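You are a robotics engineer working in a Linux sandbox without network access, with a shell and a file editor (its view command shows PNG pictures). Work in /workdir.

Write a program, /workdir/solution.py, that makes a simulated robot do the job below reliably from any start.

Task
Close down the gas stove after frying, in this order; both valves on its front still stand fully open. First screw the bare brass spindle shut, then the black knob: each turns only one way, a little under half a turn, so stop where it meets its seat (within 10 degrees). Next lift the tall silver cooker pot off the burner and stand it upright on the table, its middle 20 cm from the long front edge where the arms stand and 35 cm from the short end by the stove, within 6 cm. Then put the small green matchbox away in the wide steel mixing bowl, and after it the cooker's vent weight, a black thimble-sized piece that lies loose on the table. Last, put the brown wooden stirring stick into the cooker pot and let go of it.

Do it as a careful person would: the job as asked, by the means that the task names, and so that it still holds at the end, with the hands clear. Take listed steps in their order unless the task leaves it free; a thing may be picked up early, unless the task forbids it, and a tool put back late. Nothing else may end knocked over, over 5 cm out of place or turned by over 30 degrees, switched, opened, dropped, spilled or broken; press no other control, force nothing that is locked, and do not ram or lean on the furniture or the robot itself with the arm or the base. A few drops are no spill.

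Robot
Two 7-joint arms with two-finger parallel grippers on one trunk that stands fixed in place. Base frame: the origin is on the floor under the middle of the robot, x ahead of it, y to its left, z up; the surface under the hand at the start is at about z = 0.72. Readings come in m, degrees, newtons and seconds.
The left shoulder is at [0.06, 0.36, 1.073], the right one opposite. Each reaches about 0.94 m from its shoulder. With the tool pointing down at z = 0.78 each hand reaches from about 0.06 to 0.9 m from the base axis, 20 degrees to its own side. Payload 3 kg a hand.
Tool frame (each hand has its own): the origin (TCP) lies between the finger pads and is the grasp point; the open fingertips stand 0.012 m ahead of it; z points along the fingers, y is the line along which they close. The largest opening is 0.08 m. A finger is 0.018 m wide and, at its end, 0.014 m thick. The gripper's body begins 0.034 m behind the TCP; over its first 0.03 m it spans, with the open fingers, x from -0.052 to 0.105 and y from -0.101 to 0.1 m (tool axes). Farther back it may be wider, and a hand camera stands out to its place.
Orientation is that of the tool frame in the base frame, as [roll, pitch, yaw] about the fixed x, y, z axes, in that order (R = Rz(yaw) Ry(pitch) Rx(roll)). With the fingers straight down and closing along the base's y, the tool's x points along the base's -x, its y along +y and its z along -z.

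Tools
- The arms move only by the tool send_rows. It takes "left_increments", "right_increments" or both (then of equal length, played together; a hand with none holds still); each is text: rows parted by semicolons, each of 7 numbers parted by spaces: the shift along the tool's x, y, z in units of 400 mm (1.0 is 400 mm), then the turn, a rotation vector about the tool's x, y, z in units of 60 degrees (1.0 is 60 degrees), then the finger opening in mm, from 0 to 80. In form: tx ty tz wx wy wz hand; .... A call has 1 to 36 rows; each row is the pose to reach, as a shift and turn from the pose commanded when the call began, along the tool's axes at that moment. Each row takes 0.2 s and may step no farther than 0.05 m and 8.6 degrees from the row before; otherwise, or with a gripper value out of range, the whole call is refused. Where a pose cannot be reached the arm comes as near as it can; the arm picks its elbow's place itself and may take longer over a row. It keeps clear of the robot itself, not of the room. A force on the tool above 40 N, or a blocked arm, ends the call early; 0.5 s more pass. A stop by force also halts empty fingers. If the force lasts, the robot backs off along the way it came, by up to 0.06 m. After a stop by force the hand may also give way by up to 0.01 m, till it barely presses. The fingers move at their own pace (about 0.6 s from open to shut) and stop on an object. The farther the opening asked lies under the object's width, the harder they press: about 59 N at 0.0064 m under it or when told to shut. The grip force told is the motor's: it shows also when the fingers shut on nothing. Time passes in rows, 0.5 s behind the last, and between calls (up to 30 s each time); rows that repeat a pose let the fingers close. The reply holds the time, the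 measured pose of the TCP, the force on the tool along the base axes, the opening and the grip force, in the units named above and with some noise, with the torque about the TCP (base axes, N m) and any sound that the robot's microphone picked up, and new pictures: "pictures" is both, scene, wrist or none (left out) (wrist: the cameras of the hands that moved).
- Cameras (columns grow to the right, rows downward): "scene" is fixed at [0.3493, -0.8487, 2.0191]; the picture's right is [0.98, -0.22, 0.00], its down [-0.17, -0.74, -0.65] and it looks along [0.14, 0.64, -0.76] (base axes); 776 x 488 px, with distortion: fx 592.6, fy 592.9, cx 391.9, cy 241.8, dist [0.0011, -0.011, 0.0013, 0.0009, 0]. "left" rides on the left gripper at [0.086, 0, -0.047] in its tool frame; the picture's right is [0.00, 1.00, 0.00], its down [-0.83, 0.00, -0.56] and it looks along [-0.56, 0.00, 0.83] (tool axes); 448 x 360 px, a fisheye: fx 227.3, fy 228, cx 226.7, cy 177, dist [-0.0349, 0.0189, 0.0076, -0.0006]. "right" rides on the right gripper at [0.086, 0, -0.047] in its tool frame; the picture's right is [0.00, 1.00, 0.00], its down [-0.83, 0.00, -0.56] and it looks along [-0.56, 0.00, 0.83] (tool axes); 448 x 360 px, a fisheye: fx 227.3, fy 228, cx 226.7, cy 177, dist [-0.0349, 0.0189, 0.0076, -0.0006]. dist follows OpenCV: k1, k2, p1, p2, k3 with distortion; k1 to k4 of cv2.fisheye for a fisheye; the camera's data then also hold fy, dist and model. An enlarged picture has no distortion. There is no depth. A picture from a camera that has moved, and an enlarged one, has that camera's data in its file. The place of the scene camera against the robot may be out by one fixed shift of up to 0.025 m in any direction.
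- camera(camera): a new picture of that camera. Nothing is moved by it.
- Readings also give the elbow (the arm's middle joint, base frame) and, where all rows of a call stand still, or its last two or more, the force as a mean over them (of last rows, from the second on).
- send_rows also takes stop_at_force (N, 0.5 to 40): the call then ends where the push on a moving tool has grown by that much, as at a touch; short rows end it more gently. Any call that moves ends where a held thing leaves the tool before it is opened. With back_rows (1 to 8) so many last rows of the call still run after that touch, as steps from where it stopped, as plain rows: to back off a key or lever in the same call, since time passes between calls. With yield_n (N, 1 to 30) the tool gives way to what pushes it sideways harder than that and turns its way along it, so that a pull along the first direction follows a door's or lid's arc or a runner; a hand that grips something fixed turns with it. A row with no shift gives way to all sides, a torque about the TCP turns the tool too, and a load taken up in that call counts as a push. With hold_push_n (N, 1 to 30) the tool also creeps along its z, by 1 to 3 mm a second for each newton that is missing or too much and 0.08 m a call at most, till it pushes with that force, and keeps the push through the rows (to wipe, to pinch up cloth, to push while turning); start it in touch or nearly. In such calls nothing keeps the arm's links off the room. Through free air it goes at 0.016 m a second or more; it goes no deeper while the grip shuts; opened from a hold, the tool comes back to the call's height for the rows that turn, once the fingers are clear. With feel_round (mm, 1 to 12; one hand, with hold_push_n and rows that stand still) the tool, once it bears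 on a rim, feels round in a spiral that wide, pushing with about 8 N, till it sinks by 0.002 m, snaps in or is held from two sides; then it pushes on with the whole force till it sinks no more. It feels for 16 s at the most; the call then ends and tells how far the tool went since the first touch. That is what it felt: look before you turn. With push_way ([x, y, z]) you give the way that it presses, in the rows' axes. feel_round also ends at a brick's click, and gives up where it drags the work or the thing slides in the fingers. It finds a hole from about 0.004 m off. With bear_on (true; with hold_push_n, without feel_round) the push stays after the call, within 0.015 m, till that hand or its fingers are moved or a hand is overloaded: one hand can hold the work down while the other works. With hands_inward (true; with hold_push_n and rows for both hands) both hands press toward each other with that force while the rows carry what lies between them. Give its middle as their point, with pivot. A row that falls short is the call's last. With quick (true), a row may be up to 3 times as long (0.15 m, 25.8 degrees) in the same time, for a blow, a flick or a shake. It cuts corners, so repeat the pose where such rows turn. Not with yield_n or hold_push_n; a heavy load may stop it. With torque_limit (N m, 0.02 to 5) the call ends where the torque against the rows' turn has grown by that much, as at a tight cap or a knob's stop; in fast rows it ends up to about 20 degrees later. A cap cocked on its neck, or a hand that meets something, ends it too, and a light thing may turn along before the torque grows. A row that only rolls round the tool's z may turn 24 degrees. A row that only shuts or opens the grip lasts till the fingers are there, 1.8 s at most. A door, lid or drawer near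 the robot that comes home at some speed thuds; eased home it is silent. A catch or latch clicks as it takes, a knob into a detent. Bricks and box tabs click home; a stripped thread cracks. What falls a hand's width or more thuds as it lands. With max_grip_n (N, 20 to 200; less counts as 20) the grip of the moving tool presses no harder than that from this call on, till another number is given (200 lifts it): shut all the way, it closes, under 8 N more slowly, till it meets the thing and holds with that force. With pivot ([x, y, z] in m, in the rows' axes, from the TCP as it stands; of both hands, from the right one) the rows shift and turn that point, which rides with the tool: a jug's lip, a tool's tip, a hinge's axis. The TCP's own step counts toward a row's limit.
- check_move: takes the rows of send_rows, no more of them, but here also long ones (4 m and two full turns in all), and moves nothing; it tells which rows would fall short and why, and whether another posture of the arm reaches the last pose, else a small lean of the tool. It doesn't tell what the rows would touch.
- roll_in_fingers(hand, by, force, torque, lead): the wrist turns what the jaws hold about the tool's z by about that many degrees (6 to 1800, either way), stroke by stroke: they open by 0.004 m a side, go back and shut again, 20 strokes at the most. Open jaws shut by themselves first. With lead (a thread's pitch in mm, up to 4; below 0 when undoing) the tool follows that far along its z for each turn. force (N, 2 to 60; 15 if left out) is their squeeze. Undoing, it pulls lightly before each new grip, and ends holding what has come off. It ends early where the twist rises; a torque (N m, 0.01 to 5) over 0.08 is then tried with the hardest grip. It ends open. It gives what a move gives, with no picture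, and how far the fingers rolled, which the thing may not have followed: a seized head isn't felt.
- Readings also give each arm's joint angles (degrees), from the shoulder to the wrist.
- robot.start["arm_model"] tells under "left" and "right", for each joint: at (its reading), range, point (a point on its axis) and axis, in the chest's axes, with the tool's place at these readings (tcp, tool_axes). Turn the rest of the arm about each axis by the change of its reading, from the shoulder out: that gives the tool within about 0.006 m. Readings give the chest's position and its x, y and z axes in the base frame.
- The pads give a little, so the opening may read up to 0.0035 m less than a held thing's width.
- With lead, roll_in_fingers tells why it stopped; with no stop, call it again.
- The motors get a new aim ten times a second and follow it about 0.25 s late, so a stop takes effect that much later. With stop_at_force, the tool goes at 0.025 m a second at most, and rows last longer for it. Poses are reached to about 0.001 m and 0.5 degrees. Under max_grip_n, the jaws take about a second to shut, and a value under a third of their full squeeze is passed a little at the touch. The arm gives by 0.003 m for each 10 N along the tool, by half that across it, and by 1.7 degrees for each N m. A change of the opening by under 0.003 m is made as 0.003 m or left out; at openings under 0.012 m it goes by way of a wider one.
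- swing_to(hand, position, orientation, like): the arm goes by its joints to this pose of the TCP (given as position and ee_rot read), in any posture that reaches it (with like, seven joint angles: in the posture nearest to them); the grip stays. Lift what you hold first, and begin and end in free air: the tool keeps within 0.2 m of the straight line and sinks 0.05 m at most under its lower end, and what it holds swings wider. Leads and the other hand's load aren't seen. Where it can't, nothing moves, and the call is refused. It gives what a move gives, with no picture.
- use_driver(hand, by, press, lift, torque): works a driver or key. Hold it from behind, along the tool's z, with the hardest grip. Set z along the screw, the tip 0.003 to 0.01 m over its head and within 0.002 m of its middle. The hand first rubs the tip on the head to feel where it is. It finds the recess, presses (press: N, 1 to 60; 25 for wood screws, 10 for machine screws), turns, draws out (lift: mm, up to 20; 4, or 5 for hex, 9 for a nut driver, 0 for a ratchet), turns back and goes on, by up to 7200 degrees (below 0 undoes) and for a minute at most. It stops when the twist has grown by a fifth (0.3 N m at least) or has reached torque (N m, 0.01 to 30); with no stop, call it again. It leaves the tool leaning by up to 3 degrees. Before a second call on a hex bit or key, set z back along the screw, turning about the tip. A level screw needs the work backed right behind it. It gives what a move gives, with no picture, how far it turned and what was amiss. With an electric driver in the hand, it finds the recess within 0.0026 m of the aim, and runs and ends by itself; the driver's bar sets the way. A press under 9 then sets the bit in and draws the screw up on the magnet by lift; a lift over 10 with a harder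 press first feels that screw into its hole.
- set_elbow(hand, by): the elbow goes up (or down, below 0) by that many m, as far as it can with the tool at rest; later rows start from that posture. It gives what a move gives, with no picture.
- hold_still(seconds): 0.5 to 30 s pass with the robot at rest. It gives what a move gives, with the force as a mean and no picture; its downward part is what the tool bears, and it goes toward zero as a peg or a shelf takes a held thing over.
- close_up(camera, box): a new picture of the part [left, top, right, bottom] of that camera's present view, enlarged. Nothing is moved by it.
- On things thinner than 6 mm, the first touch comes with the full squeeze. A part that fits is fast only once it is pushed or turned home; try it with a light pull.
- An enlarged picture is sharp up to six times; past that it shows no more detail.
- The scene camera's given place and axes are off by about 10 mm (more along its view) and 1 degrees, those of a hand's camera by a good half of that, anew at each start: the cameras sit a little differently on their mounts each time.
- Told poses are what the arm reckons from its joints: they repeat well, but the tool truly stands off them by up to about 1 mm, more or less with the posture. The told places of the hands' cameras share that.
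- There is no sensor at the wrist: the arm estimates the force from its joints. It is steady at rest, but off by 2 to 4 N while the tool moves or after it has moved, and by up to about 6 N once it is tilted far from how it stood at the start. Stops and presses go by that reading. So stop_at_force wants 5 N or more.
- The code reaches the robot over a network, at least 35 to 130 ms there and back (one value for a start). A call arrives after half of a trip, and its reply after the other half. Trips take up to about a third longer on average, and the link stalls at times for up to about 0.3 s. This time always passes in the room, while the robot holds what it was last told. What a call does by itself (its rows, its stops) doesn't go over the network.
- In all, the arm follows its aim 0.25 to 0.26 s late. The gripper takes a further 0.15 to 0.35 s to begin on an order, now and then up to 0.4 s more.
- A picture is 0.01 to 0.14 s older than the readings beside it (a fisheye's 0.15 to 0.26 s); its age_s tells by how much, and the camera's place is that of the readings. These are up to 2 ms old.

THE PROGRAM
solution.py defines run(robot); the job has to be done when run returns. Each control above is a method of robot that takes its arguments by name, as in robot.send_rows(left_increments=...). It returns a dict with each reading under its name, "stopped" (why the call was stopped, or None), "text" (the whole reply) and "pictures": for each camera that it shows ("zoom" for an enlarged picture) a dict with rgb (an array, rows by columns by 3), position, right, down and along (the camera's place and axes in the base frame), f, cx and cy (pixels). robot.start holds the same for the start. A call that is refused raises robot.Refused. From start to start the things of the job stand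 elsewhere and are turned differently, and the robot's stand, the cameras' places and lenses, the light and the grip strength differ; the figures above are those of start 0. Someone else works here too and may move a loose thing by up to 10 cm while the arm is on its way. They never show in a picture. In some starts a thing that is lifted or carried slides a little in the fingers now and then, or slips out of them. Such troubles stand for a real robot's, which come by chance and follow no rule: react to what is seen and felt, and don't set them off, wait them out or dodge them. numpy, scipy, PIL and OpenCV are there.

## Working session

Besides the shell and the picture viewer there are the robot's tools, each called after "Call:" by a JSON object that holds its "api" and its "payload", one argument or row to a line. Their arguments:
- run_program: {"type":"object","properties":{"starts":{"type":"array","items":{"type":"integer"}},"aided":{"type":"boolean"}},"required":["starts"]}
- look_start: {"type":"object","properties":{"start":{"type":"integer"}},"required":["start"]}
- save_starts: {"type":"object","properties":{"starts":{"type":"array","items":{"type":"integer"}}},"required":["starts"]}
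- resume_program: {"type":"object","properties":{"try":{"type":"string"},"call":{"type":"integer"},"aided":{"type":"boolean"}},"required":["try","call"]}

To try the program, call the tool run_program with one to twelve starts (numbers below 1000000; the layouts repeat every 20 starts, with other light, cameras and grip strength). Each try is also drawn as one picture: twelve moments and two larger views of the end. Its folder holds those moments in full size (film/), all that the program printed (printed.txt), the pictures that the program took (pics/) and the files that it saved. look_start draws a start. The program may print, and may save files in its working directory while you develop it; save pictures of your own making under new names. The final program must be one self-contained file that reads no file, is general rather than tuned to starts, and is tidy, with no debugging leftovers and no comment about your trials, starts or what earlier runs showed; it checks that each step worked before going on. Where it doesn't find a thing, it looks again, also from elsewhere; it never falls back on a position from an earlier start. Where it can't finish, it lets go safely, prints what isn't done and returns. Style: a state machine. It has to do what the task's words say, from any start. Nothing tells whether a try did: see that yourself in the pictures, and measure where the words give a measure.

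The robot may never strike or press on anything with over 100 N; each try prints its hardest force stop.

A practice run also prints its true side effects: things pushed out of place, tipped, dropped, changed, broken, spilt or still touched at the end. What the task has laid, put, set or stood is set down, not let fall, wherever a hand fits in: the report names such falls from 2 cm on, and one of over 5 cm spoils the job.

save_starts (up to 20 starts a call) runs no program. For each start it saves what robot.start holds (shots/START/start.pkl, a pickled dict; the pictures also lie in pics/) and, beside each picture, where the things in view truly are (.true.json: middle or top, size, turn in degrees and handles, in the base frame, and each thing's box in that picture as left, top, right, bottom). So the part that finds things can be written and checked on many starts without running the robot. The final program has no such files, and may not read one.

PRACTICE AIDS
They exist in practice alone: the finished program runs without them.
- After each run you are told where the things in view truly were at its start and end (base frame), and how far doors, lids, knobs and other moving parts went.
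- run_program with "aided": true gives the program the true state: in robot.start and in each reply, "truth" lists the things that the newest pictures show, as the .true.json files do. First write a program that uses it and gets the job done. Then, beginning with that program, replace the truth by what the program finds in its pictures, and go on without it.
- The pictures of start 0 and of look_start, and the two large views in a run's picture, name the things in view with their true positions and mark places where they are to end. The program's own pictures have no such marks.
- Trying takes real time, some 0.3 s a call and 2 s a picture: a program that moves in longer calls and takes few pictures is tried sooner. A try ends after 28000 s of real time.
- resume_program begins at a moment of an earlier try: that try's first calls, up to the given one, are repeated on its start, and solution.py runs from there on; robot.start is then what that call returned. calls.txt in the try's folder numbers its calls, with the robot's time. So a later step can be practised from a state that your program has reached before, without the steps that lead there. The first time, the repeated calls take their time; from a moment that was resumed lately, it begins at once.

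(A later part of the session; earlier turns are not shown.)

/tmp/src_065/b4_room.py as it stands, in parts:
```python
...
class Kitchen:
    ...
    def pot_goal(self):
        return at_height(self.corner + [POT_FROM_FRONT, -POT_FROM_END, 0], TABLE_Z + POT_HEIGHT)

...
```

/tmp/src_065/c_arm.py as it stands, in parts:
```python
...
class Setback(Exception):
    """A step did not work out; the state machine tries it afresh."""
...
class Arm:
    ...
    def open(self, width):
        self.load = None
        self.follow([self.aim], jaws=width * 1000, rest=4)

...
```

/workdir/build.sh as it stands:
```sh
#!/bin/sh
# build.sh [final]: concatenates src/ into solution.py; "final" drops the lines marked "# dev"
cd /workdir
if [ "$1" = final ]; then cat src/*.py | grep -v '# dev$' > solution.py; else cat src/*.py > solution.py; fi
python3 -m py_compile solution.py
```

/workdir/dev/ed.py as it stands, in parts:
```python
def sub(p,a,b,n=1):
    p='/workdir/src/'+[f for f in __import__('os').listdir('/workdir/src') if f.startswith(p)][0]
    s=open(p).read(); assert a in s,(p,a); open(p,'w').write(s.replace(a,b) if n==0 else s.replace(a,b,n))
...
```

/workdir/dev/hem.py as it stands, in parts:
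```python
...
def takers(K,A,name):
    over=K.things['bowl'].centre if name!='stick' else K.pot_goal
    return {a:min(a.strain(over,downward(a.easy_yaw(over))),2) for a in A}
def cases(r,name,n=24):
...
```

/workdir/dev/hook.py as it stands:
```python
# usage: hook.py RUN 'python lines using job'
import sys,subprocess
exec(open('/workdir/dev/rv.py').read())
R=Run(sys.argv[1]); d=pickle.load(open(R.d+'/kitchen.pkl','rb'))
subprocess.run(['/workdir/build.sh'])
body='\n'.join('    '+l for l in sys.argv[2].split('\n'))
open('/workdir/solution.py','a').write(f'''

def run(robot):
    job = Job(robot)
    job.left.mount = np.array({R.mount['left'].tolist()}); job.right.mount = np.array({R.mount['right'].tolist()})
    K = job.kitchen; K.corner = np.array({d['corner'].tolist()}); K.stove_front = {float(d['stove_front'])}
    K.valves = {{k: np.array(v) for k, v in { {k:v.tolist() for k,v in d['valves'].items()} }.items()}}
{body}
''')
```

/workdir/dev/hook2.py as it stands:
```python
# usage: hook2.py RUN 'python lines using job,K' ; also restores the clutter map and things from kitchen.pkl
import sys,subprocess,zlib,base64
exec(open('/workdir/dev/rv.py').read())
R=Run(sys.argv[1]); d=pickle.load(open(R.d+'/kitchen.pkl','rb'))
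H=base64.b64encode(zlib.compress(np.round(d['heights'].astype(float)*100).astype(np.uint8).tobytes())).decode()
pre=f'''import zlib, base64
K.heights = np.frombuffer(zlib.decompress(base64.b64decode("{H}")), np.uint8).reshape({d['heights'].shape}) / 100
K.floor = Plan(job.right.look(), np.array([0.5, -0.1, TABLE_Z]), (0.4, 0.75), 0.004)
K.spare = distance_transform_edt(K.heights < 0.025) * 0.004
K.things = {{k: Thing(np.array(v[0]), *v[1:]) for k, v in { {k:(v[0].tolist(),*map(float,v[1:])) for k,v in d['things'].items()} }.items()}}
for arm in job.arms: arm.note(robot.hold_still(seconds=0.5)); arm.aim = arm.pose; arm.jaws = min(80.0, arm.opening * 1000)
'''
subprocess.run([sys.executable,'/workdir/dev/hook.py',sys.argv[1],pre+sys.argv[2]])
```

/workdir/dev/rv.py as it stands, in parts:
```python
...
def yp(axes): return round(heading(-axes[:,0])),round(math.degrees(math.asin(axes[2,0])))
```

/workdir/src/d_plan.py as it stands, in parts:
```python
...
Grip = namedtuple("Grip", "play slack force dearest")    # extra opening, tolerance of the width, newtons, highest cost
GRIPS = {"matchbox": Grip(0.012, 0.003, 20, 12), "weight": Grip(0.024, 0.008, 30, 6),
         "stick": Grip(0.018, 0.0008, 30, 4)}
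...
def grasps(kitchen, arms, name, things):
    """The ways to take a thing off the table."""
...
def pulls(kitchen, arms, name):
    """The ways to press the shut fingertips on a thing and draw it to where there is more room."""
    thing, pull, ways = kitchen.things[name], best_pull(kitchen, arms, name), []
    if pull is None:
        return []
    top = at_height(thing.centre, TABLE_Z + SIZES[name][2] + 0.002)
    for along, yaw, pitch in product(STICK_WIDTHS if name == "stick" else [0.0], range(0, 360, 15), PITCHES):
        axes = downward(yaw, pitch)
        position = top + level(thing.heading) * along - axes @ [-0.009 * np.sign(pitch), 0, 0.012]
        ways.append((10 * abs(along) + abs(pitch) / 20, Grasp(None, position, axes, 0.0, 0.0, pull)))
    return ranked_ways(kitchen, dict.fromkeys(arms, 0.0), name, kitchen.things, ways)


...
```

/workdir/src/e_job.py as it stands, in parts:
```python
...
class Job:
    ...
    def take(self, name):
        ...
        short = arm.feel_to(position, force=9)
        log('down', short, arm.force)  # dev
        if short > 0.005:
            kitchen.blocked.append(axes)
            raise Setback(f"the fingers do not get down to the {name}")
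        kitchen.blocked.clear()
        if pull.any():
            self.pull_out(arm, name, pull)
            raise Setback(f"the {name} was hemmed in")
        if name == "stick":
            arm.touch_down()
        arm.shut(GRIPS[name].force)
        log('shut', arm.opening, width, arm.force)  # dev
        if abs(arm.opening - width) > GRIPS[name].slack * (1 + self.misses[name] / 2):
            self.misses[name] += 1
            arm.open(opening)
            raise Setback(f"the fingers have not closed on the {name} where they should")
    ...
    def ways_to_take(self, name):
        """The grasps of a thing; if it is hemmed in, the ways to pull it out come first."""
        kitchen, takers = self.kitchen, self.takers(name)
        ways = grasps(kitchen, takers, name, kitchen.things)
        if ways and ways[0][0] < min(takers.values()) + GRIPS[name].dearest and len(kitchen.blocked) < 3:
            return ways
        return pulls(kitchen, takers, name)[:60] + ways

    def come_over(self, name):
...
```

```bash
cd /workdir && cat > /tmp/e.py <<'E'
exec(open('/workdir/dev/ed.py').read())
sub('d','Grip(0.024, 0.008, 30, 6)','Grip(0.024, 0.008, 30, 10)')
sub('d','10 * abs(along) + abs(pitch) / 20','10 * abs(along) + abs(pitch) / 15')
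sub('e','''if it is hemmed in, the ways to pull it out come first."""''','''if it is hemmed in, also the ways to pull it out."""''')
sub('e','''        return pulls(kitchen, takers, name)[:60] + ways
''','''        return sorted(pulls(kitchen, takers, name)[:60] + ways, key=lambda entry: entry[0])
''')
sub('e','''raise Setback(f"the {name} was hemmed in")''','''raise Setback(f"the {name} was hemmed in and had to be pulled out")''')
E
python3 /tmp/e.py; ./build.sh; sed -n '/^Grasp = /,/^def is_handy/p' src/d_plan.py; sed -n '/    def take(self/,/    def round_pot/p' src/e_job.py
```

```text
Grasp = namedtuple("Grasp", "arm position axes width opening pull", defaults=[np.zeros(3)])
Grip = namedtuple("Grip", "play slack force dearest")    # extra opening, tolerance of the width, newtons, highest cost
GRIPS = {"matchbox": Grip(0.012, 0.003, 20, 12), "weight": Grip(0.024, 0.008, 30, 10),
         "stick": Grip(0.018, 0.0008, 30, 4)}
PITCHES = (0, 14, -14, 21, -21, 30, -30)
LIFTS = (0.03, 0.06, 0.1)


def crowding(gap):
    """The cost of passing something so closely."""
    return 100.0 if gap < 0.002 else 2 * max(0.0, 1 - gap / 0.03) ** 2


def lookout(point, axes, height):
    """The pose of a tool turned like this whose camera sees a point clear of the fingers.

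    The fingers are as high as when they point straight down with the camera this high over the point.
    """
    eye, camera = axes @ unit([-0.32, 0, 1]), axes @ CAMERA_AT
    return point + eye * (height + CAMERA_AT[2] + camera[2]) / eye[2] - camera, axes


def holds_on(name, thing):
    """Where and how the fingers can close on a thing: (cost, point, yaw, width).

    The stick goes into the pot only if it is held by an end, and it should not hide the camera's view.
    """
    if name == "weight":
        return [(0.0, thing.centre, yaw, WEIGHT_SIZE[1]) for yaw in range(0, 360, 15)]
    if name == "matchbox":
        return [(3.0, thing.centre, thing.heading + swing, BOX_SIZE[0]) if swing % 180
                else (0.0, thing.hold, thing.heading + swing, BOX_SIZE[1]) for swing in range(0, 360, 90)]
    return [(3.0 if abs(along) < 0.07 else 0.5 * ((along > 0) != (flip > 0)),
             thing.centre + level(thing.heading) * along, thing.heading + flip, width)
            for along, width in STICK_WIDTHS.items() for flip in (0, 180)]


def ranked_ways(kitchen, arms, name, things, ways):
    """Ways to bring the hand down at a thing, best first, each with its cost; arms gives each arm's own cost."""
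    found = []
    for cost, way in ways:
        hand = hand_points(way.opening) @ way.axes.T
        path = np.linspace(way.position, way.position + way.pull, 3 if way.pull.any() else 1)
        swept = np.vstack([point + hand for point in (*path, *(way.position + Z * lift for lift in LIFTS))])
        over_table = way.position[2] + (HAND_BODY @ way.axes[2]).min() - TABLE_Z
        cost += crowding(min(kitchen.gap(swept, (name,), things), 2 * over_table - 0.002))
        cost += max(kitchen.clutter(point + hand) for point in path) / 3 + 3 * kitchen.was_blocked(way.axes)
        found += [(cost + own + max(arm.strain(point, way.axes) for point in path), way._replace(arm=arm))
                  for arm, own in arms.items()]
    return sorted((entry for entry in found if entry[0] < 20), key=lambda entry: entry[0])


def grasps(kitchen, arms, name, things):
    """The ways to take a thing off the table."""
    ways = []
    for (cost, point, yaw, width), pitch in product(holds_on(name, things[name]), PITCHES):
        axes = downward(yaw, pitch)
        position = at_height(point, TABLE_Z + 0.002 - (FINGER @ axes[2]).min())
        slant = abs(pitch) / (15 if name == "stick" else 40)
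        ways.append((cost + slant, Grasp(None, position, axes, width, width + GRIPS[name].play)))
    return ranked_ways(kitchen, arms, name, things, ways)


def best_pull(kitchen, arms, name):
    """The shift over the table that makes a thing easiest to take, or None."""
    thing = kitchen.things[name]
    points = thing_points(name, thing)

    def cost_of(pull):
        path = points + np.linspace(0.25, 1, 4)[:, None, None] * pull
        if not kitchen.on_table(path[-1], 0.02).all() or kitchen.gap(np.vstack(path), (name,)) < 0.005:
            return math.inf
        moved = {**kitchen.things, name: thing._replace(centre=thing.centre + pull)}
        easiest = min((cost for cost, _ in grasps(kitchen, arms, name, moved)), default=math.inf)
        return easiest + max(map(kitchen.clutter, path)) + 5 * np.linalg.norm(pull)

    shifts = [level(angle) * length for angle in range(0, 360, 30) for length in (0.05, 0.1)]
    cost, pull = min(zip(map(cost_of, shifts), shifts), key=lambda entry: entry[0])
    return pull if cost < math.inf else None


def pulls(kitchen, arms, name):
    """The ways to press the shut fingertips on a thing and draw it to where there is more room."""
    thing, pull, ways = kitchen.things[name], best_pull(kitchen, arms, name), []
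    if pull is None:
        return []
    top = at_height(thing.centre, TABLE_Z + SIZES[name][2] + 0.002)
    for along, yaw, pitch in product(STICK_WIDTHS if name == "stick" else [0.0], range(0, 360, 15), PITCHES):
        axes = downward(yaw, pitch)
        position = top + level(thing.heading) * along - axes @ [-0.009 * np.sign(pitch), 0, 0.012]
        ways.append((10 * abs(along) + abs(pitch) / 15, Grasp(None, position, axes, 0.0, 0.0, pull)))
    return ranked_ways(kitchen, dict.fromkeys(arms, 0.0), name, kitchen.things, ways)


def is_handy(kitchen, arms, name, things):
    def take(self, name):
        """Pick a small thing up from the table; returns the arm that holds it."""
        kitchen = self.kitchen
        arm, position, axes, width, opening, pull = self.come_over(name)
        thing, before = kitchen.things[name], arm.last_view
        self.touched.add(name)
        short = arm.feel_to(position, force=9)
        log('down', short, arm.force)  # dev
        if short > 0.005:
            kitchen.blocked.append(axes)
            raise Setback(f"the fingers do not get down to the {name}")
        kitchen.blocked.clear()
        if pull.any():
            self.pull_out(arm, name, pull)
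            raise Setback(f"the {name} was hemmed in and had to be pulled out")
        if name == "stick":
            arm.touch_down()
        arm.shut(GRIPS[name].force)
        log('shut', arm.opening, width, arm.force)  # dev
        if abs(arm.opening - width) > GRIPS[name].slack * (1 + self.misses[name] / 2):
            self.misses[name] += 1
            arm.open(opening)
            raise Setback(f"the fingers have not closed on the {name} where they should")
        position, axes = arm.pose
        arm.load = Load(name, (thing_points(name, kitchen.things.pop(name)) - position) @ axes, width, axes)
        self.let_into_vessel.discard(name)
        arm.move(arm.aim[0] + Z * 0.04, step=0.008)
        if film_is_caught(arm.look(), before, *arm.pose):
            arm.feel_to(position + Z * 0.001, force=9)
            arm.open(opening)
            kitchen.things[name] = thing
            kitchen.blocked.append(axes)
            raise Setback(f"the bag is caught together with the {name}")
        log('film', film_is_caught.score)  # dev
        return arm

    def pull_out(self, arm, name, pull):
        """Press on the thing under the fingertips, and draw it over the table."""
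        arm.touch_down()
        position, axes = arm.aim
        arm.follow([(position - Z * 0.0025, axes)], step=0.0004)
        log('pressed', arm.force, arm.pose[0] - arm.aim[0])  # dev
        arm.feel_to(arm.aim[0] + pull, force=20)
        log('pulled', arm.force, arm.pose[0] - arm.aim[0], arm.pose[0] - position)  # dev
        thing = self.kitchen.things[name]
        self.kitchen.things[name] = thing._replace(centre=thing.centre + at_height(arm.pose[0] - position, 0))
        arm.move(arm.aim[0] + Z * 0.04, step=0.01)

    def ways_to_take(self, name):
        """The grasps of a thing; if it is hemmed in, also the ways to pull it out."""
        kitchen, takers = self.kitchen, self.takers(name)
        ways = grasps(kitchen, takers, name, kitchen.things)
        if ways and ways[0][0] < min(takers.values()) + GRIPS[name].dearest and len(kitchen.blocked) < 3:
            return ways
        return sorted(pulls(kitchen, takers, name)[:60] + ways, key=lambda entry: entry[0])

    def come_over(self, name):
        """Bring open fingers just over a thing, seeing it again on the way; returns the grasp."""
        kitchen = self.kitchen

        def hover(grasp):
            if name == "stick":
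                return lookout(thing.centre, grasp.axes, 0.27)
            return grasp.position + Z * 0.14, grasp.axes

        def reached(grasp):
            down = [(grasp.position + shift, grasp.axes) for shift in (Z * 0.14, 0, grasp.pull, grasp.pull + Z * 0.2)]
            return self.use(grasp.arm, grasp.position).reaches(grasp.arm.way_to(*hover(grasp)) + down)

        for attempt in range(7):
            thing = kitchen.things[name]
            ways = self.ways_to_take(name)
            grasp = first_that(reached, ways)
            if grasp is None:
                self.search({name, "bowl"})
                raise Setback(f"no hand gets at the {name}")
            log('grasp', name, grasp.arm.side, grasp.position, [(round(c, 2), g.arm.side[0], g is grasp) for c, g in ways[:3]], round(heading(-grasp.axes[:, 0])), round(math.degrees(math.asin(grasp.axes[2, 0]))))  # dev
            arm = grasp.arm
            arm.travel(*hover(grasp), jaws=grasp.opening * 1000)
            seen = self.spot(arm, arm.look(), name, thing.centre, 0.12)
            if seen is None:
                self.search({name})
                continue
            swing = wrap(seen.heading - thing.heading, 180)
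            if apart(seen.hold, thing.hold) > (0.012 if attempt > 1 else 0.003) or abs(swing) > 8:
                continue
            position = seen.centre + turn(Z, swing) @ (grasp.position - thing.centre)
            arm.move(position + Z * 0.14, turn(Z, swing) @ grasp.axes)
            if arm.feel_to(position + Z * 0.06, force=12, rest=1) > 0.005:
                kitchen.blocked.append(grasp.axes)
                raise Setback(f"something is in the way above the {name}")
            if attempt >= 4 or self.stays(arm, name):
                return grasp._replace(position=position, axes=arm.aim[1])
        raise Setback(f"the {name} is not seen from close by")

    def round_pot(self, start, end):
```

```bash
cd /workdir && cat > /tmp/c.py <<'E'
__name__='x'
exec(open('/workdir/dev/hem.py').read())
for name,rs in (('stick',['064_start342','063_start338','064_start343','063_start316']),('weight',['063_start332']),('matchbox',['064_start342','064_start346','064_start347','064_start348'])):
    for r in rs:
        for K,A,t in cases(r,name):
            T=takers(K,A,name); g=grasps(K,T,name,K.things)
            if not g or g[0][0]>min(T.values())+GRIPS[name].dearest:
                P=pulls(K,T,name)
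                print(name,r,t.centre[:2].round(3),round(t.heading),'bowl',K.things['bowl'].centre[:2].round(2),'pot',K.pot_goal[:2].round(2),g and round(g[0][0],1),len(P),P and (round(P[0][0],1),P[0][1].arm.side,yp(P[0][1].axes),P[0][1].pull[:2].round(2)))
E
python3 /tmp/c.py | sed 's/np.float64//g'
```

```text
stick 064_start342 [ 0.367 -0.103] 112 bowl [ 0.26 -0.15] pot [0.38 0.13] [] 238 (1.5, 'left', (-150, 0), array([ 0.03, -0.04]))
stick 064_start342 [ 0.365 -0.086] 112 bowl [ 0.26 -0.15] pot [0.38 0.13] [] 184 (1.5, 'left', (-135, 0), array([ 0.03, -0.04]))
stick 064_start342 [ 0.377 -0.101] 112 bowl [ 0.26 -0.15] pot [0.38 0.13] 4.5 290 (1.1, 'left', (-165, 0), array([ 0.03, -0.04]))
stick 063_start338 [ 0.327 -0.065] 151 bowl [ 0.28 -0.37] pot [0.38 0.07] [] 124 (1.3, 'right', (90, 0), array([ 0.03, -0.04]))
stick 064_start343 [0.443 0.222] 151 bowl [ 0.34 -0.32] pot [0.38 0.07] 4.3 250 (1.5, 'left', (-90, 0), array([0.  , 0.05]))
stick 064_start343 [0.419 0.203] 151 bowl [ 0.34 -0.32] pot [0.38 0.07] [] 58 (2.6, 'left', (-75, 0), array([0.05, 0.09]))
stick 063_start316 [0.425 0.16 ] 150 bowl [ 0.36 -0.2 ] pot [0.38 0.03] 4.2 64 (2.1, 'left', (-75, 0), array([0.05, 0.09]))
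weight 063_start332 [ 0.45  -0.031] 0 bowl [ 0.36 -0.13] pot [0.38 0.13] [] 14 (2.7, 'right', (120, 0), array([ 0.04, -0.03]))
weight 063_start332 [ 0.434 -0.019] 0 bowl [ 0.36 -0.13] pot [0.38 0.13] [] 0 []
matchbox 064_start342 [0.574 0.198] 138 bowl [ 0.26 -0.15] pot [0.38 0.13] [] 18 (3.4, 'left', (-165, 14), array([-0.05,  0.09]))
matchbox 064_start346 [0.607 0.133] 140 bowl [ 0.26 -0.19] pot [0.38 0.07] [] 0 []
matchbox 064_start347 [0.676 0.15 ] 138 bowl [ 0.48 -0.13] pot [0.48 0.07] [] 22 (3.9, 'left', (-165, 14), array([-0.05,  0.09]))
matchbox 064_start348 [0.675 0.25 ] 138 bowl [ 0.35 -0.12] pot [0.48 0.18] [] 8 (4.6, 'left', (-150, 0), array([-0.04,  0.02]))
```

```bash
cd /workdir && ./build.sh
```

```text
(no output)
```

Call:
{"api": "run_program", "payload": {
  "starts": [361,362,364,365,366,367,369,370,371,372,378,383]
}}

```text
start 361: the program ran to its end; ended at 500 s after 291 calls; force stops 0; side effects: none; picture: runs/069_start361/film.png
truly, at the start (base frame, m): brass gas spindle middle [0.661, 0.272, 0.795], turned to 160.0 degrees (shut 0.0, open 160.0); black gas knob middle [0.661, -0.092, 0.795], turned to 160.0 degrees (shut 0.0, open 160.0); pressure cooker pot middle [0.833, 0.253, 0.913], turned -90.0 degrees; cooking table top [0.535, -0.316, 0.72], turned -90.0 degrees; matchbox middle [0.572, 0.228, 0.727], turned -42.0 degrees; steel mixing bowl middle [0.332, -0.146, 0.751], turned 29.0 degrees; cooker vent weight middle [0.407, -0.288, 0.729], turned 47.0 degrees; wooden stirring stick middle [0.248, 0.229, 0.724], turned -34.0 degrees; blue jar lid middle [0.598, -0.189, 0.838], turned -90.0 degrees; power key middle [0.694, -0.147, 0.898], slid to -0.0 (shut 0.0, open 0.002)
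truly, at the end (base frame, m): brass gas spindle middle [0.661, 0.272, 0.795], turned to 0.0 degrees (shut 0.0, open 160.0); black gas knob middle [0.661, -0.092, 0.795], turned to 0.0 degrees (shut 0.0, open 160.0); pressure cooker pot middle [0.377, 0.073, 0.788], turned -90.0 degrees; cooking table top [0.535, -0.316, 0.72], turned -90.0 degrees; matchbox middle [0.335, -0.152, 0.731], turned -59.0 degrees; steel mixing bowl middle [0.332, -0.146, 0.751], turned 29.0 degrees; cooker vent weight middle [0.302, -0.156, 0.733], turned -31.0 degrees; wooden stirring stick middle [0.376, 0.072, 0.766], turned -89.0 degrees
truly, parts that move: brass gas spindle turns from 0 (shut) to 160 (open) degrees: 160 at the start, -0 to 160 on the way, 0 at the end; black gas knob turns from 0 (shut) to 160 (open) degrees: 160 at the start, -0 to 160 on the way, 0 at the end; power key slides from 0 (shut) to 2 (open) mm: -0 at the start, -0 to -0 on the way, -0 at the end; plus key slides from 0 (shut) to 2 (open) mm: -0 at the start, -0 to -0 on the way, -0 at the end; minus key slides from 0 (shut) to 2 (open) mm: -0 at the start, -0 to -0 on the way, -0 at the end; matchbox tray slides from 0 (shut) to 36 (open) mm: 0 at the start, 0 to 0 on the way, 0 at the end

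start 362: the program ran to its end; ended at 498 s after 286 calls; force stops 1, the hardest at 40 N; side effects: none; picture: runs/069_start362/film.png
truly, at the start (base frame, m): brass gas spindle middle [0.661, 0.322, 0.795], turned to 160.0 degrees (shut 0.0, open 160.0); black gas knob middle [0.661, -0.042, 0.795], turned to 160.0 degrees (shut 0.0, open 160.0); pressure cooker pot middle [0.833, 0.303, 0.913], turned -90.0 degrees; cooking table top [0.535, -0.266, 0.72], turned -90.0 degrees; matchbox middle [0.572, 0.278, 0.727], turned -42.0 degrees; steel mixing bowl middle [0.266, -0.156, 0.751], turned -77.0 degrees; cooker vent weight middle [0.352, -0.298, 0.729], turned 17.0 degrees; wooden stirring stick middle [0.353, 0.25, 0.724], turned -8.0 degrees; power key middle [0.694, -0.097, 0.898], slid to -0.0 (shut 0.0, open 0.002)
truly, at the end (base frame, m): brass gas spindle middle [0.661, 0.322, 0.795], turned to 0.0 degrees (shut 0.0, open 160.0); black gas knob middle [0.661, -0.042, 0.795], turned to 0.0 degrees (shut 0.0, open 160.0); pressure cooker pot middle [0.378, 0.126, 0.788], turned -90.0 degrees; cooking table top [0.535, -0.266, 0.72], turned -90.0 degrees; matchbox middle [0.269, -0.143, 0.731], turned -120.0 degrees; steel mixing bowl middle [0.266, -0.156, 0.751], turned -77.0 degrees; cooker vent weight middle [0.25, -0.177, 0.733], turned 107.0 degrees; wooden stirring stick middle [0.378, 0.125, 0.768], turned -74.0 degrees
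truly, parts that move: brass gas spindle turns from 0 (shut) to 160 (open) degrees: 160 at the start, 0 to 160 on the way, 0 at the end; black gas knob turns from 0 (shut) to 160 (open) degrees: 160 at the start, -0 to 160 on the way, 0 at the end; power key slides from 0 (shut) to 2 (open) mm: -0 at the start, -0 to -0 on the way, -0 at the end; plus key slides from 0 (shut) to 2 (open) mm: -0 at the start, -0 to -0 on the way, -0 at the end; minus key slides from 0 (shut) to 2 (open) mm: -0 at the start, -0 to -0 on the way, -0 at the end; matchbox tray slides from 0 (shut) to 36 (open) mm: 0 at the start, 0 to 0 on the way, 0 at the end

start 364: the program ran to its end; ended at 485 s after 271 calls; force stops 0; side effects: none; picture: runs/069_start364/film.png
truly, at the start (base frame, m): black gas knob middle [0.711, -0.092, 0.795], turned to 160.0 degrees (shut 0.0, open 160.0); pressure cooker pot middle [0.883, 0.253, 0.913], turned -90.0 degrees; cooking table top [0.585, -0.316, 0.72], turned -90.0 degrees; matchbox middle [0.622, 0.228, 0.727], turned -42.0 degrees; steel mixing bowl middle [0.374, -0.16, 0.751], turned 131.0 degrees; cooker vent weight middle [0.479, -0.481, 0.729], turned -130.0 degrees; wooden stirring stick middle [0.377, 0.35, 0.724], turned 49.0 degrees; power key middle [0.744, -0.147, 0.898], slid to -0.0 (shut 0.0, open 0.002); plus key middle [0.753, -0.107, 0.9], slid to -0.0 (shut 0.0, open 0.002); blue jar lid middle [0.648, -0.189, 0.838], turned -90.0 degrees; egg middle [0.873, -0.102, 0.927], turned 169.0 degrees; egg middle [0.88, -0.048, 0.927], turned 22.0 degrees; egg middle [0.925, -0.106, 0.927], turned -178.0 degrees
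truly, at the end (base frame, m): brass gas spindle middle [0.711, 0.272, 0.795], turned to 0.0 degrees (shut 0.0, open 160.0); black gas knob middle [0.711, -0.092, 0.795], turned to 0.0 degrees (shut 0.0, open 160.0); pressure cooker pot middle [0.426, 0.074, 0.788], turned -91.0 degrees; cooking table top [0.585, -0.316, 0.72], turned -90.0 degrees; matchbox middle [0.382, -0.148, 0.731], turned -136.0 degrees; steel mixing bowl middle [0.374, -0.16, 0.751], turned 131.0 degrees; cooker vent weight middle [0.397, -0.181, 0.733], turned 13.0 degrees; wooden stirring stick middle [0.425, 0.076, 0.772], turned 107.0 degrees
truly, parts that move: black gas knob turns from 0 (shut) to 160 (open) degrees: 160 at the start, -0 to 160 on the way, 0 at the end; power key slides from 0 (shut) to 2 (open) mm: -0 at the start, -0 to -0 on the way, -0 at the end; plus key slides from 0 (shut) to 2 (open) mm: -0 at the start, -0 to -0 on the way, -0 at the end; brass gas spindle turns from 0 (shut) to 160 (open) degrees: 160 at the start, -0 to 160 on the way, 0 at the end; minus key slides from 0 (shut) to 2 (open) mm: -0 at the start, -0 to -0 on the way, -0 at the end; matchbox tray slides from 0 (shut) to 36 (open) mm: 0 at the start, 0 to 0 on the way, 0 at the end
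stick: the fingers have not closed on the stick where they should

start 365: the program ran to its end; ended at 434 s after 246 calls; force stops 0; side effects: none; picture: runs/069_start365/film.png
truly, at the start (base frame, m): black gas knob middle [0.661, -0.042, 0.795], turned to 160.0 degrees (shut 0.0, open 160.0); pressure cooker pot middle [0.833, 0.303, 0.913], turned -90.0 degrees; cooking table top [0.535, -0.266, 0.72], turned -90.0 degrees; matchbox middle [0.572, 0.278, 0.727], turned -42.0 degrees; steel mixing bowl middle [0.384, -0.086, 0.751], turned -21.0 degrees; cooker vent weight middle [0.207, -0.218, 0.729], turned 91.0 degrees; wooden stirring stick middle [0.283, 0.35, 0.724], turned 7.0 degrees
truly, at the end (base frame, m): brass gas spindle middle [0.661, 0.322, 0.795], turned to 0.0 degrees (shut 0.0, open 160.0); black gas knob middle [0.661, -0.042, 0.795], turned to 0.0 degrees (shut 0.0, open 160.0); pressure cooker pot middle [0.375, 0.122, 0.788], turned -93.0 degrees; cooking table top [0.535, -0.266, 0.72], turned -90.0 degrees; matchbox middle [0.378, -0.092, 0.731], turned -136.0 degrees; steel mixing bowl middle [0.384, -0.086, 0.751], turned -21.0 degrees; cooker vent weight middle [0.404, -0.105, 0.733], turned -149.0 degrees; wooden stirring stick middle [0.373, 0.121, 0.767], turned -90.0 degrees
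truly, parts that move: black gas knob turns from 0 (shut) to 160 (open) degrees: 160 at the start, -0 to 160 on the way, 0 at the end; power key slides from 0 (shut) to 2 (open) mm: -0 at the start, -0 to -0 on the way, -0 at the end; plus key slides from 0 (shut) to 2 (open) mm: -0 at the start, -0 to -0 on the way, -0 at the end; minus key slides from 0 (shut) to 2 (open) mm: -0 at the start, -0 to -0 on the way, -0 at the end; brass gas spindle turns from 0 (shut) to 160 (open) degrees: 160 at the start, -0 to 160 on the way, 0 at the end; matchbox tray slides from 0 (shut) to 36 (open) mm: 0 at the start, 0 to 0 on the way, 0 at the end

start 366: the program ran to its end; ended at 442 s after 251 calls; force stops 0; side effects: none; picture: runs/069_start366/film.png
truly, at the start (base frame, m): black gas knob middle [0.661, -0.092, 0.795], turned to 160.0 degrees (shut 0.0, open 160.0); pressure cooker pot middle [0.833, 0.253, 0.913], turned -90.0 degrees; cooking table top [0.535, -0.316, 0.72], turned -90.0 degrees; matchbox middle [0.572, 0.228, 0.727], turned -42.0 degrees; steel mixing bowl middle [0.26, -0.195, 0.751], turned 1.0 degrees; cooker vent weight middle [0.398, -0.281, 0.729], turned 27.0 degrees; wooden stirring stick middle [0.479, 0.405, 0.724], turned 175.0 degrees; power key middle [0.694, -0.147, 0.898], slid to -0.0 (shut 0.0, open 0.002); plus key middle [0.703, -0.107, 0.9], slid to -0.0 (shut 0.0, open 0.002); minus key middle [0.709, -0.017, 0.9], slid to -0.0 (shut 0.0, open 0.002); blue jar lid middle [0.598, -0.189, 0.838], turned -90.0 degrees
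truly, at the end (base frame, m): brass gas spindle middle [0.661, 0.272, 0.795], turned to 0.0 degrees (shut 0.0, open 160.0); black gas knob middle [0.661, -0.092, 0.795], turned to 0.0 degrees (shut 0.0, open 160.0); pressure cooker pot middle [0.374, 0.073, 0.788], turned -90.0 degrees; cooking table top [0.535, -0.316, 0.72], turned -90.0 degrees; matchbox middle [0.266, -0.187, 0.731], turned -135.0 degrees; steel mixing bowl middle [0.26, -0.195, 0.751], turned 1.0 degrees; cooker vent weight middle [0.279, -0.216, 0.733], turned 163.0 degrees; wooden stirring stick middle [0.367, 0.073, 0.769], turned 108.0 degrees
truly, parts that move: black gas knob turns from 0 (shut) to 160 (open) degrees: 160 at the start, -0 to 160 on the way, 0 at the end; power key slides from 0 (shut) to 2 (open) mm: -0 at the start, -0 to -0 on the way, -0 at the end; plus key slides from 0 (shut) to 2 (open) mm: -0 at the start, -0 to -0 on the way, -0 at the end; minus key slides from 0 (shut) to 2 (open) mm: -0 at the start, -0 to -0 on the way, -0 at the end; brass gas spindle turns from 0 (shut) to 160 (open) degrees: 160 at the start, -0 to 160 on the way, 0 at the end; matchbox tray slides from 0 (shut) to 36 (open) mm: 0 at the start, 0 to 0 on the way, 0 at the end

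start 367: the program ran to its end; ended at 440 s after 252 calls; force stops 0; side effects: none; picture: runs/069_start367/film.png
truly, at the start (base frame, m): black gas knob middle [0.761, -0.092, 0.795], turned to 160.0 degrees (shut 0.0, open 160.0); pressure cooker pot middle [0.933, 0.253, 0.913], turned -90.0 degrees; cooking table top [0.635, -0.316, 0.72], turned -90.0 degrees; matchbox middle [0.672, 0.228, 0.727], turned -42.0 degrees; steel mixing bowl middle [0.479, -0.133, 0.751], turned -166.0 degrees; cooker vent weight middle [0.336, -0.401, 0.729], turned 74.0 degrees; wooden stirring stick middle [0.375, 0.404, 0.724], turned 169.0 degrees
truly, at the end (base frame, m): brass gas spindle middle [0.761, 0.272, 0.795], turned to 0.0 degrees (shut 0.0, open 160.0); black gas knob middle [0.761, -0.092, 0.795], turned to 0.0 degrees (shut 0.0, open 160.0); pressure cooker pot middle [0.477, 0.069, 0.788], turned -92.0 degrees; cooking table top [0.635, -0.316, 0.72], turned -90.0 degrees; matchbox middle [0.474, -0.137, 0.731], turned -131.0 degrees; steel mixing bowl middle [0.479, -0.133, 0.751], turned -166.0 degrees; cooker vent weight middle [0.506, -0.157, 0.733], turned 87.0 degrees; wooden stirring stick middle [0.477, 0.07, 0.767], turned 88.0 degrees
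truly, parts that move: black gas knob turns from 0 (shut) to 160 (open) degrees: 160 at the start, -0 to 160 on the way, 0 at the end; brass gas spindle turns from 0 (shut) to 160 (open) degrees: 160 at the start, -0 to 160 on the way, 0 at the end; power key slides from 0 (shut) to 2 (open) mm: -0 at the start, -0 to -0 on the way, -0 at the end; plus key slides from 0 (shut) to 2 (open) mm: -0 at the start, -0 to -0 on the way, -0 at the end; minus key slides from 0 (shut) to 2 (open) mm: -0 at the start, -0 to -0 on the way, -0 at the end; matchbox tray slides from 0 (shut) to 36 (open) mm: 0 at the start, 0 to 0 on the way, 0 at the end

start 369: the program ran to its end; ended at 500 s after 304 calls; force stops 0; side effects: none; picture: runs/069_start369/film.png
truly, at the start (base frame, m): black gas knob middle [0.711, -0.042, 0.795], turned to 160.0 degrees (shut 0.0, open 160.0); pressure cooker pot middle [0.883, 0.303, 0.913], turned -90.0 degrees; cooking table top [0.585, -0.266, 0.72], turned -90.0 degrees; matchbox middle [0.622, 0.278, 0.727], turned -42.0 degrees; steel mixing bowl middle [0.339, -0.097, 0.751], turned -177.0 degrees; cooker vent weight middle [0.436, -0.419, 0.729], turned 45.0 degrees; wooden stirring stick middle [0.343, 0.299, 0.724], turned -158.0 degrees; power key middle [0.744, -0.097, 0.898], slid to -0.0 (shut 0.0, open 0.002); plus key middle [0.753, -0.057, 0.9], slid to -0.0 (shut 0.0, open 0.002); blue jar lid middle [0.648, -0.139, 0.838], turned -90.0 degrees
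truly, at the end (base frame, m): brass gas spindle middle [0.711, 0.322, 0.795], turned to 0.0 degrees (shut 0.0, open 160.0); black gas knob middle [0.711, -0.042, 0.795], turned to 0.0 degrees (shut 0.0, open 160.0); pressure cooker pot middle [0.423, 0.121, 0.788], turned -91.0 degrees; cooking table top [0.585, -0.266, 0.72], turned -90.0 degrees; matchbox middle [0.334, -0.079, 0.731], turned -74.0 degrees; steel mixing bowl middle [0.339, -0.097, 0.751], turned -177.0 degrees; cooker vent weight middle [0.347, -0.122, 0.733], turned -165.0 degrees; wooden stirring stick middle [0.422, 0.121, 0.768], turned -71.0 degrees
truly, parts that move: black gas knob turns from 0 (shut) to 160 (open) degrees: 160 at the start, -0 to 160 on the way, 0 at the end; power key slides from 0 (shut) to 2 (open) mm: -0 at the start, -0 to -0 on the way, -0 at the end; plus key slides from 0 (shut) to 2 (open) mm: -0 at the start, -0 to -0 on the way, -0 at the end; brass gas spindle turns from 0 (shut) to 160 (open) degrees: 160 at the start, 0 to 160 on the way, 0 at the end; minus key slides from 0 (shut) to 2 (open) mm: -0 at the start, -0 to -0 on the way, -0 at the end; matchbox tray slides from 0 (shut) to 36 (open) mm: 0 at the start, 0 to 0 on the way, 0 at the end

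start 370: the program ran to its end; ended at 425 s after 242 calls; force stops 0; side effects: none; picture: runs/069_start370/film.png
truly, at the start (base frame, m): black gas knob middle [0.661, -0.042, 0.795], turned to 160.0 degrees (shut 0.0, open 160.0); pressure cooker pot middle [0.833, 0.303, 0.913], turned -90.0 degrees; cooking table top [0.535, -0.266, 0.72], turned -90.0 degrees; matchbox middle [0.572, 0.278, 0.727], turned -42.0 degrees; steel mixing bowl middle [0.255, -0.089, 0.751], turned 25.0 degrees; cooker vent weight middle [0.509, -0.2, 0.729], turned 41.0 degrees; wooden stirring stick middle [0.388, 0.427, 0.724], turned -161.0 degrees; power key middle [0.694, -0.097, 0.898], slid to -0.0 (shut 0.0, open 0.002); plus key middle [0.703, -0.057, 0.9], slid to -0.0 (shut 0.0, open 0.002); minus key middle [0.709, 0.033, 0.9], slid to -0.0 (shut 0.0, open 0.002); blue jar lid middle [0.598, -0.139, 0.838], turned -90.0 degrees; egg middle [0.824, -0.052, 0.927], turned 169.0 degrees; egg middle [0.83, 0.002, 0.927], turned 22.0 degrees; turmeric jar middle [0.598, -0.139, 0.781], turned -90.0 degrees
truly, at the end (base frame, m): brass gas spindle middle [0.661, 0.322, 0.795], turned to 0.0 degrees (shut 0.0, open 160.0); black gas knob middle [0.661, -0.042, 0.795], turned to 0.0 degrees (shut 0.0, open 160.0); pressure cooker pot middle [0.378, 0.119, 0.788], turned -93.0 degrees; cooking table top [0.535, -0.266, 0.72], turned -90.0 degrees; matchbox middle [0.265, -0.081, 0.731], turned -151.0 degrees; steel mixing bowl middle [0.255, -0.089, 0.751], turned 25.0 degrees; cooker vent weight middle [0.231, -0.101, 0.733], turned -93.0 degrees; wooden stirring stick middle [0.377, 0.119, 0.767], turned 64.0 degrees
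truly, parts that move: black gas knob turns from 0 (shut) to 160 (open) degrees: 160 at the start, -0 to 160 on the way, 0 at the end; power key slides from 0 (shut) to 2 (open) mm: -0 at the start, -0 to -0 on the way, -0 at the end; plus key slides from 0 (shut) to 2 (open) mm: -0 at the start, -0 to -0 on the way, -0 at the end; minus key slides from 0 (shut) to 2 (open) mm: -0 at the start, -0 to -0 on the way, -0 at the end; brass gas spindle turns from 0 (shut) to 160 (open) degrees: 160 at the start, -0 to 160 on the way, 0 at the end; matchbox tray slides from 0 (shut) to 36 (open) mm: 0 at the start, 0 to 0 on the way, 0 at the end

start 371: the program ran to its end; ended at 513 s after 294 calls; force stops 0; side effects: wooden stirring stick was let fall 2 cm into its place; picture: runs/069_start371/film.png
truly, at the start (base frame, m): brass gas spindle middle [0.711, 0.272, 0.795], turned to 160.0 degrees (shut 0.0, open 160.0); black gas knob middle [0.711, -0.092, 0.795], turned to 160.0 degrees (shut 0.0, open 160.0); pressure cooker pot middle [0.883, 0.253, 0.913], turned -90.0 degrees; cooking table top [0.585, -0.316, 0.72], turned -90.0 degrees; matchbox middle [0.622, 0.228, 0.727], turned -42.0 degrees; steel mixing bowl middle [0.337, -0.162, 0.751], turned -178.0 degrees; cooker vent weight middle [0.296, -0.315, 0.729], turned 159.0 degrees; wooden stirring stick middle [0.374, 0.159, 0.724], turned -102.0 degrees; power key middle [0.744, -0.147, 0.898], slid to -0.0 (shut 0.0, open 0.002); blue jar lid middle [0.648, -0.189, 0.838], turned -90.0 degrees; plus key middle [0.753, -0.107, 0.9], slid to -0.0 (shut 0.0, open 0.002); minus key middle [0.759, -0.017, 0.9], slid to -0.0 (shut 0.0, open 0.002)
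truly, at the end (base frame, m): brass gas spindle middle [0.711, 0.272, 0.795], turned to 0.0 degrees (shut 0.0, open 160.0); black gas knob middle [0.711, -0.092, 0.795], turned to 0.0 degrees (shut 0.0, open 160.0); pressure cooker pot middle [0.427, 0.068, 0.788], turned -93.0 degrees; cooking table top [0.585, -0.316, 0.72], turned -90.0 degrees; matchbox middle [0.345, -0.15, 0.731], turned -150.0 degrees; steel mixing bowl middle [0.337, -0.162, 0.751], turned -178.0 degrees; cooker vent weight middle [0.355, -0.189, 0.733], turned -114.0 degrees; wooden stirring stick middle [0.421, 0.067, 0.768], turned -89.0 degrees
truly, parts that move: brass gas spindle turns from 0 (shut) to 160 (open) degrees: 160 at the start, -0 to 160 on the way, 0 at the end; black gas knob turns from 0 (shut) to 160 (open) degrees: 160 at the start, -0 to 160 on the way, 0 at the end; power key slides from 0 (shut) to 2 (open) mm: -0 at the start, -0 to -0 on the way, -0 at the end; plus key slides from 0 (shut) to 2 (open) mm: -0 at the start, -0 to -0 on the way, -0 at the end; minus key slides from 0 (shut) to 2 (open) mm: -0 at the start, -0 to -0 on the way, -0 at the end; matchbox tray slides from 0 (shut) to 36 (open) mm: 0 at the start, 0 to 0 on the way, 0 at the end
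make_room: the fingers have not closed on the stick where they should

start 372: the program ran to its end; ended at 553 s after 286 calls; force stops 0; side effects: none; picture: runs/069_start372/film.png
truly, at the start (base frame, m): brass gas spindle middle [0.661, 0.322, 0.795], turned to 160.0 degrees (shut 0.0, open 160.0); black gas knob middle [0.661, -0.042, 0.795], turned to 160.0 degrees (shut 0.0, open 160.0); pressure cooker pot middle [0.833, 0.303, 0.913], turned -90.0 degrees; cooking table top [0.535, -0.266, 0.72], turned -90.0 degrees; matchbox middle [0.572, 0.278, 0.727], turned -42.0 degrees; steel mixing bowl middle [0.358, -0.136, 0.751], turned -15.0 degrees; cooker vent weight middle [0.473, -0.098, 0.729], turned -93.0 degrees; wooden stirring stick middle [0.377, 0.267, 0.724], turned -62.0 degrees; power key middle [0.694, -0.097, 0.898], slid to -0.0 (shut 0.0, open 0.002); plus key middle [0.703, -0.057, 0.9], slid to -0.0 (shut 0.0, open 0.002); blue jar lid middle [0.598, -0.139, 0.838], turned -90.0 degrees; minus key middle [0.709, 0.033, 0.9], slid to -0.0 (shut 0.0, open 0.002)
truly, at the end (base frame, m): brass gas spindle middle [0.661, 0.322, 0.795], turned to 0.0 degrees (shut 0.0, open 160.0); black gas knob middle [0.661, -0.042, 0.795], turned to 0.0 degrees (shut 0.0, open 160.0); pressure cooker pot middle [0.377, 0.124, 0.788], turned -91.0 degrees; cooking table top [0.535, -0.266, 0.72], turned -90.0 degrees; matchbox middle [0.361, -0.125, 0.731], turned -119.0 degrees; steel mixing bowl middle [0.358, -0.136, 0.751], turned -15.0 degrees; cooker vent weight middle [0.342, -0.159, 0.733], turned 162.0 degrees; wooden stirring stick middle [0.378, 0.123, 0.766], turned -70.0 degrees
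truly, parts that move: brass gas spindle turns from 0 (shut) to 160 (open) degrees: 160 at the start, 0 to 160 on the way, 0 at the end; black gas knob turns from 0 (shut) to 160 (open) degrees: 160 at the start, -0 to 160 on the way, 0 at the end; power key slides from 0 (shut) to 2 (open) mm: -0 at the start, -0 to -0 on the way, -0 at the end; plus key slides from 0 (shut) to 2 (open) mm: -0 at the start, -0 to -0 on the way, -0 at the end; minus key slides from 0 (shut) to 2 (open) mm: -0 at the start, -0 to -0 on the way, -0 at the end; matchbox tray slides from 0 (shut) to 36 (open) mm: 0 at the start, 0 to 0 on the way, 0 at the end

start 378: the program ran to its end; ended at 487 s after 283 calls; force stops 0; side effects: matchbox was let fall 2 cm into its place; picture: runs/069_start378/film.png
truly, at the start (base frame, m): brass gas spindle middle [0.661, 0.272, 0.795], turned to 160.0 degrees (shut 0.0, open 160.0); black gas knob middle [0.661, -0.092, 0.795], turned to 160.0 degrees (shut 0.0, open 160.0); pressure cooker pot middle [0.833, 0.253, 0.913], turned -90.0 degrees; cooking table top [0.535, -0.316, 0.72], turned -90.0 degrees; matchbox middle [0.572, 0.228, 0.727], turned -42.0 degrees; steel mixing bowl middle [0.28, -0.371, 0.751], turned 90.0 degrees; cooker vent weight middle [0.469, -0.473, 0.729], turned 102.0 degrees; wooden stirring stick middle [0.452, 0.157, 0.724], turned -94.0 degrees; power key middle [0.694, -0.147, 0.898], slid to -0.0 (shut 0.0, open 0.002); plus key middle [0.703, -0.107, 0.9], slid to -0.0 (shut 0.0, open 0.002); blue jar lid middle [0.598, -0.189, 0.838], turned -90.0 degrees; minus key middle [0.709, -0.017, 0.9], slid to -0.0 (shut 0.0, open 0.002); spent match middle [0.706, 0.221, 0.826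], turned 47.0 degrees; spent match middle [0.733, 0.262, 0.826], turned 16.0 degrees; spent match middle [0.719, 0.198, 0.826], turned 42.0 degrees; egg middle [0.823, -0.102, 0.927], turned 169.0 degrees
truly, at the end (base frame, m): black gas knob middle [0.661, -0.092, 0.795], turned to 0.0 degrees (shut 0.0, open 160.0); pressure cooker pot middle [0.377, 0.074, 0.788], turned -90.0 degrees; cooking table top [0.535, -0.316, 0.72], turned -90.0 degrees; matchbox middle [0.279, -0.353, 0.731], turned -115.0 degrees; steel mixing bowl middle [0.28, -0.371, 0.751], turned 90.0 degrees; cooker vent weight middle [0.318, -0.375, 0.733], turned 64.0 degrees; wooden stirring stick middle [0.373, 0.073, 0.768], turned -86.0 degrees
truly, parts that move: brass gas spindle turns from 0 (shut) to 160 (open) degrees: 160 at the start, -0 to 160 on the way, 0 at the end; black gas knob turns from 0 (shut) to 160 (open) degrees: 160 at the start, -0 to 160 on the way, 0 at the end; power key slides from 0 (shut) to 2 (open) mm: -0 at the start, -0 to -0 on the way, -0 at the end; plus key slides from 0 (shut) to 2 (open) mm: -0 at the start, -0 to -0 on the way, -0 at the end; minus key slides from 0 (shut) to 2 (open) mm: -0 at the start, -0 to -0 on the way, -0 at the end; matchbox tray slides from 0 (shut) to 36 (open) mm: 0 at the start, 0 to 0 on the way, 0 at the end

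start 383: the program ran to its end; ended at 471 s after 274 calls; force stops 0; side effects: none; picture: runs/069_start383/film.png
truly, at the start (base frame, m): black gas knob middle [0.661, -0.092, 0.795], turned to 160.0 degrees (shut 0.0, open 160.0); pressure cooker pot middle [0.833, 0.253, 0.913], turned -90.0 degrees; cooking table top [0.535, -0.316, 0.72], turned -90.0 degrees; matchbox middle [0.572, 0.228, 0.727], turned -42.0 degrees; steel mixing bowl middle [0.342, -0.322, 0.751], turned -109.0 degrees; cooker vent weight middle [0.477, -0.345, 0.729], turned -28.0 degrees; wooden stirring stick middle [0.388, 0.252, 0.724], turned 8.0 degrees; power key middle [0.694, -0.147, 0.898], slid to -0.0 (shut 0.0, open 0.002); plus key middle [0.703, -0.107, 0.9], slid to -0.0 (shut 0.0, open 0.002); blue jar lid middle [0.598, -0.189, 0.838], turned -90.0 degrees; egg middle [0.823, -0.102, 0.927], turned 169.0 degrees; egg middle [0.83, -0.048, 0.927], turned 22.0 degrees; egg middle [0.875, -0.106, 0.927], turned -178.0 degrees
truly, at the end (base frame, m): brass gas spindle middle [0.661, 0.272, 0.795], turned to 0.0 degrees (shut 0.0, open 160.0); black gas knob middle [0.661, -0.092, 0.795], turned to 0.0 degrees (shut 0.0, open 160.0); pressure cooker pot middle [0.376, 0.073, 0.788], turned -89.0 degrees; cooking table top [0.535, -0.316, 0.72], turned -90.0 degrees; matchbox middle [0.346, -0.31, 0.731], turned -121.0 degrees; steel mixing bowl middle [0.342, -0.322, 0.751], turned -109.0 degrees; cooker vent weight middle [0.368, -0.338, 0.733], turned -46.0 degrees; wooden stirring stick middle [0.377, 0.072, 0.768], turned -90.0 degrees
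truly, parts that move: black gas knob turns from 0 (shut) to 160 (open) degrees: 160 at the start, -0 to 160 on the way, 0 at the end; power key slides from 0 (shut) to 2 (open) mm: -0 at the start, -0 to -0 on the way, -0 at the end; plus key slides from 0 (shut) to 2 (open) mm: -0 at the start, -0 to -0 on the way, -0 at the end; brass gas spindle turns from 0 (shut) to 160 (open) degrees: 160 at the start, -0 to 160 on the way, 0 at the end; minus key slides from 0 (shut) to 2 (open) mm: -0 at the start, -0 to -0 on the way, -0 at the end; matchbox tray slides from 0 (shut) to 36 (open) mm: 0 at the start, 0 to 0 on the way, 0 at the end
```

```bash
cd /workdir; sed -n '/STATE matchbox/,/STATE weight/p' runs/069_start378/log.txt | cut -c1-170 | head -30; echo; grep -h "^place matchbox" runs/06[0349]*/log.txt | awk '{print $5,$6,$7,$8,$9}' | sort | cut -c1-60 | tail -12; echo; for f in runs/069*/log.txt; do echo $f $(grep -c '^short' $f) $(grep -c '^stop' $f) $(grep -c '^pulled' $f) $(grep -c '  push' $f) $(grep -c '  press' $f) $(grep -c 'lies_in.*\[\]' $f) $(grep -c 'spot.*None' $f); done
```

```text
STATE matchbox
grasp matchbox left [0.5792 0.2206 0.7364] [(8.12, 'l', True), (8.73, 'l', False), (9.03, 'l', False)] -41 -21
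spot left matchbox (array([0.5727, 0.2286, 0.735 ]), 138) 
grasp matchbox left [0.5779 0.2239 0.7364] [(8.1, 'l', True), (8.6, 'l', False), (8.85, 'l', False)] -42 -21
spot left matchbox (array([0.573 , 0.2279, 0.735 ]), 137) 
spot left matchbox (array([0.5721, 0.2286, 0.735 ]), 138) 
stays 0.0011
down 0.0003 [-2.   0.5 -1.6]
shut 0.0359 0.036 [-2.3  0.1 -1.6]
film 0
STATE matchbox
SWUNG right [24.1, -34.3, -62.1, 114.6, -30.1, 83.8, -29.7] [ 0.3502 -0.7602  1.18  ]
place matchbox [ 0.2813 -0.367   0.7607] [3.32] -105 -21
spot left bowl (array([ 0.281 , -0.3679,  0.782 ]), 0) [0.78, 0.34, 0.28]
lowered 0.0009 [ 1.   2.  -1.4] 0.0359
STATE matchbox
spot left bowl (array([ 0.281 , -0.3669,  0.782 ]), 0) [0.74, 0.33, 0.22]
lies_in matchbox [(array([ 0.0043,  0.0105, -0.043 ]), 74)]
STATE weight

-0.1851 0.7574] [2.42] -135 -14
-0.19 0.7607] [2.63] -135 -21
-0.1913 0.7607] [2.66] -120 -21
-0.194 0.7574] [2.62] -135 -14
-0.1975 0.752 ] [1.99] -135
-0.3153 0.7607] [2.18] -105 -21
-0.3191 0.7607] [2.18] -120 -21
-0.3202 0.7607] [2.09] -120 -21
-0.3349 0.752 ] [2.55] -60
-0.3611 0.7607] [3.35] -105 -21
-0.3632 0.7607] [3.37] -105 -21
-0.367 0.7607] [3.32] -105 -21

runs/069_start361/log.txt 2 0 0 13 1 0 1
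runs/069_start362/log.txt 2 1 0 15 1 0 1
runs/069_start364/log.txt 1 0 0 13 0 0 2
runs/069_start365/log.txt 1 0 0 12 0 0 1
runs/069_start366/log.txt 0 0 0 16 0 0 2
runs/069_start367/log.txt 2 0 0 14 0 0 4
runs/069_start369/log.txt 0 0 0 16 1 0 2
runs/069_start370/log.txt 0 0 0 15 0 0 1
runs/069_start371/log.txt 1 0 0 12 0 0 2
runs/069_start372/log.txt 0 0 0 14 0 0 1
runs/069_start378/log.txt 1 0 0 12 0 0 2
runs/069_start383/log.txt 0 0 0 16 0 0 3
```

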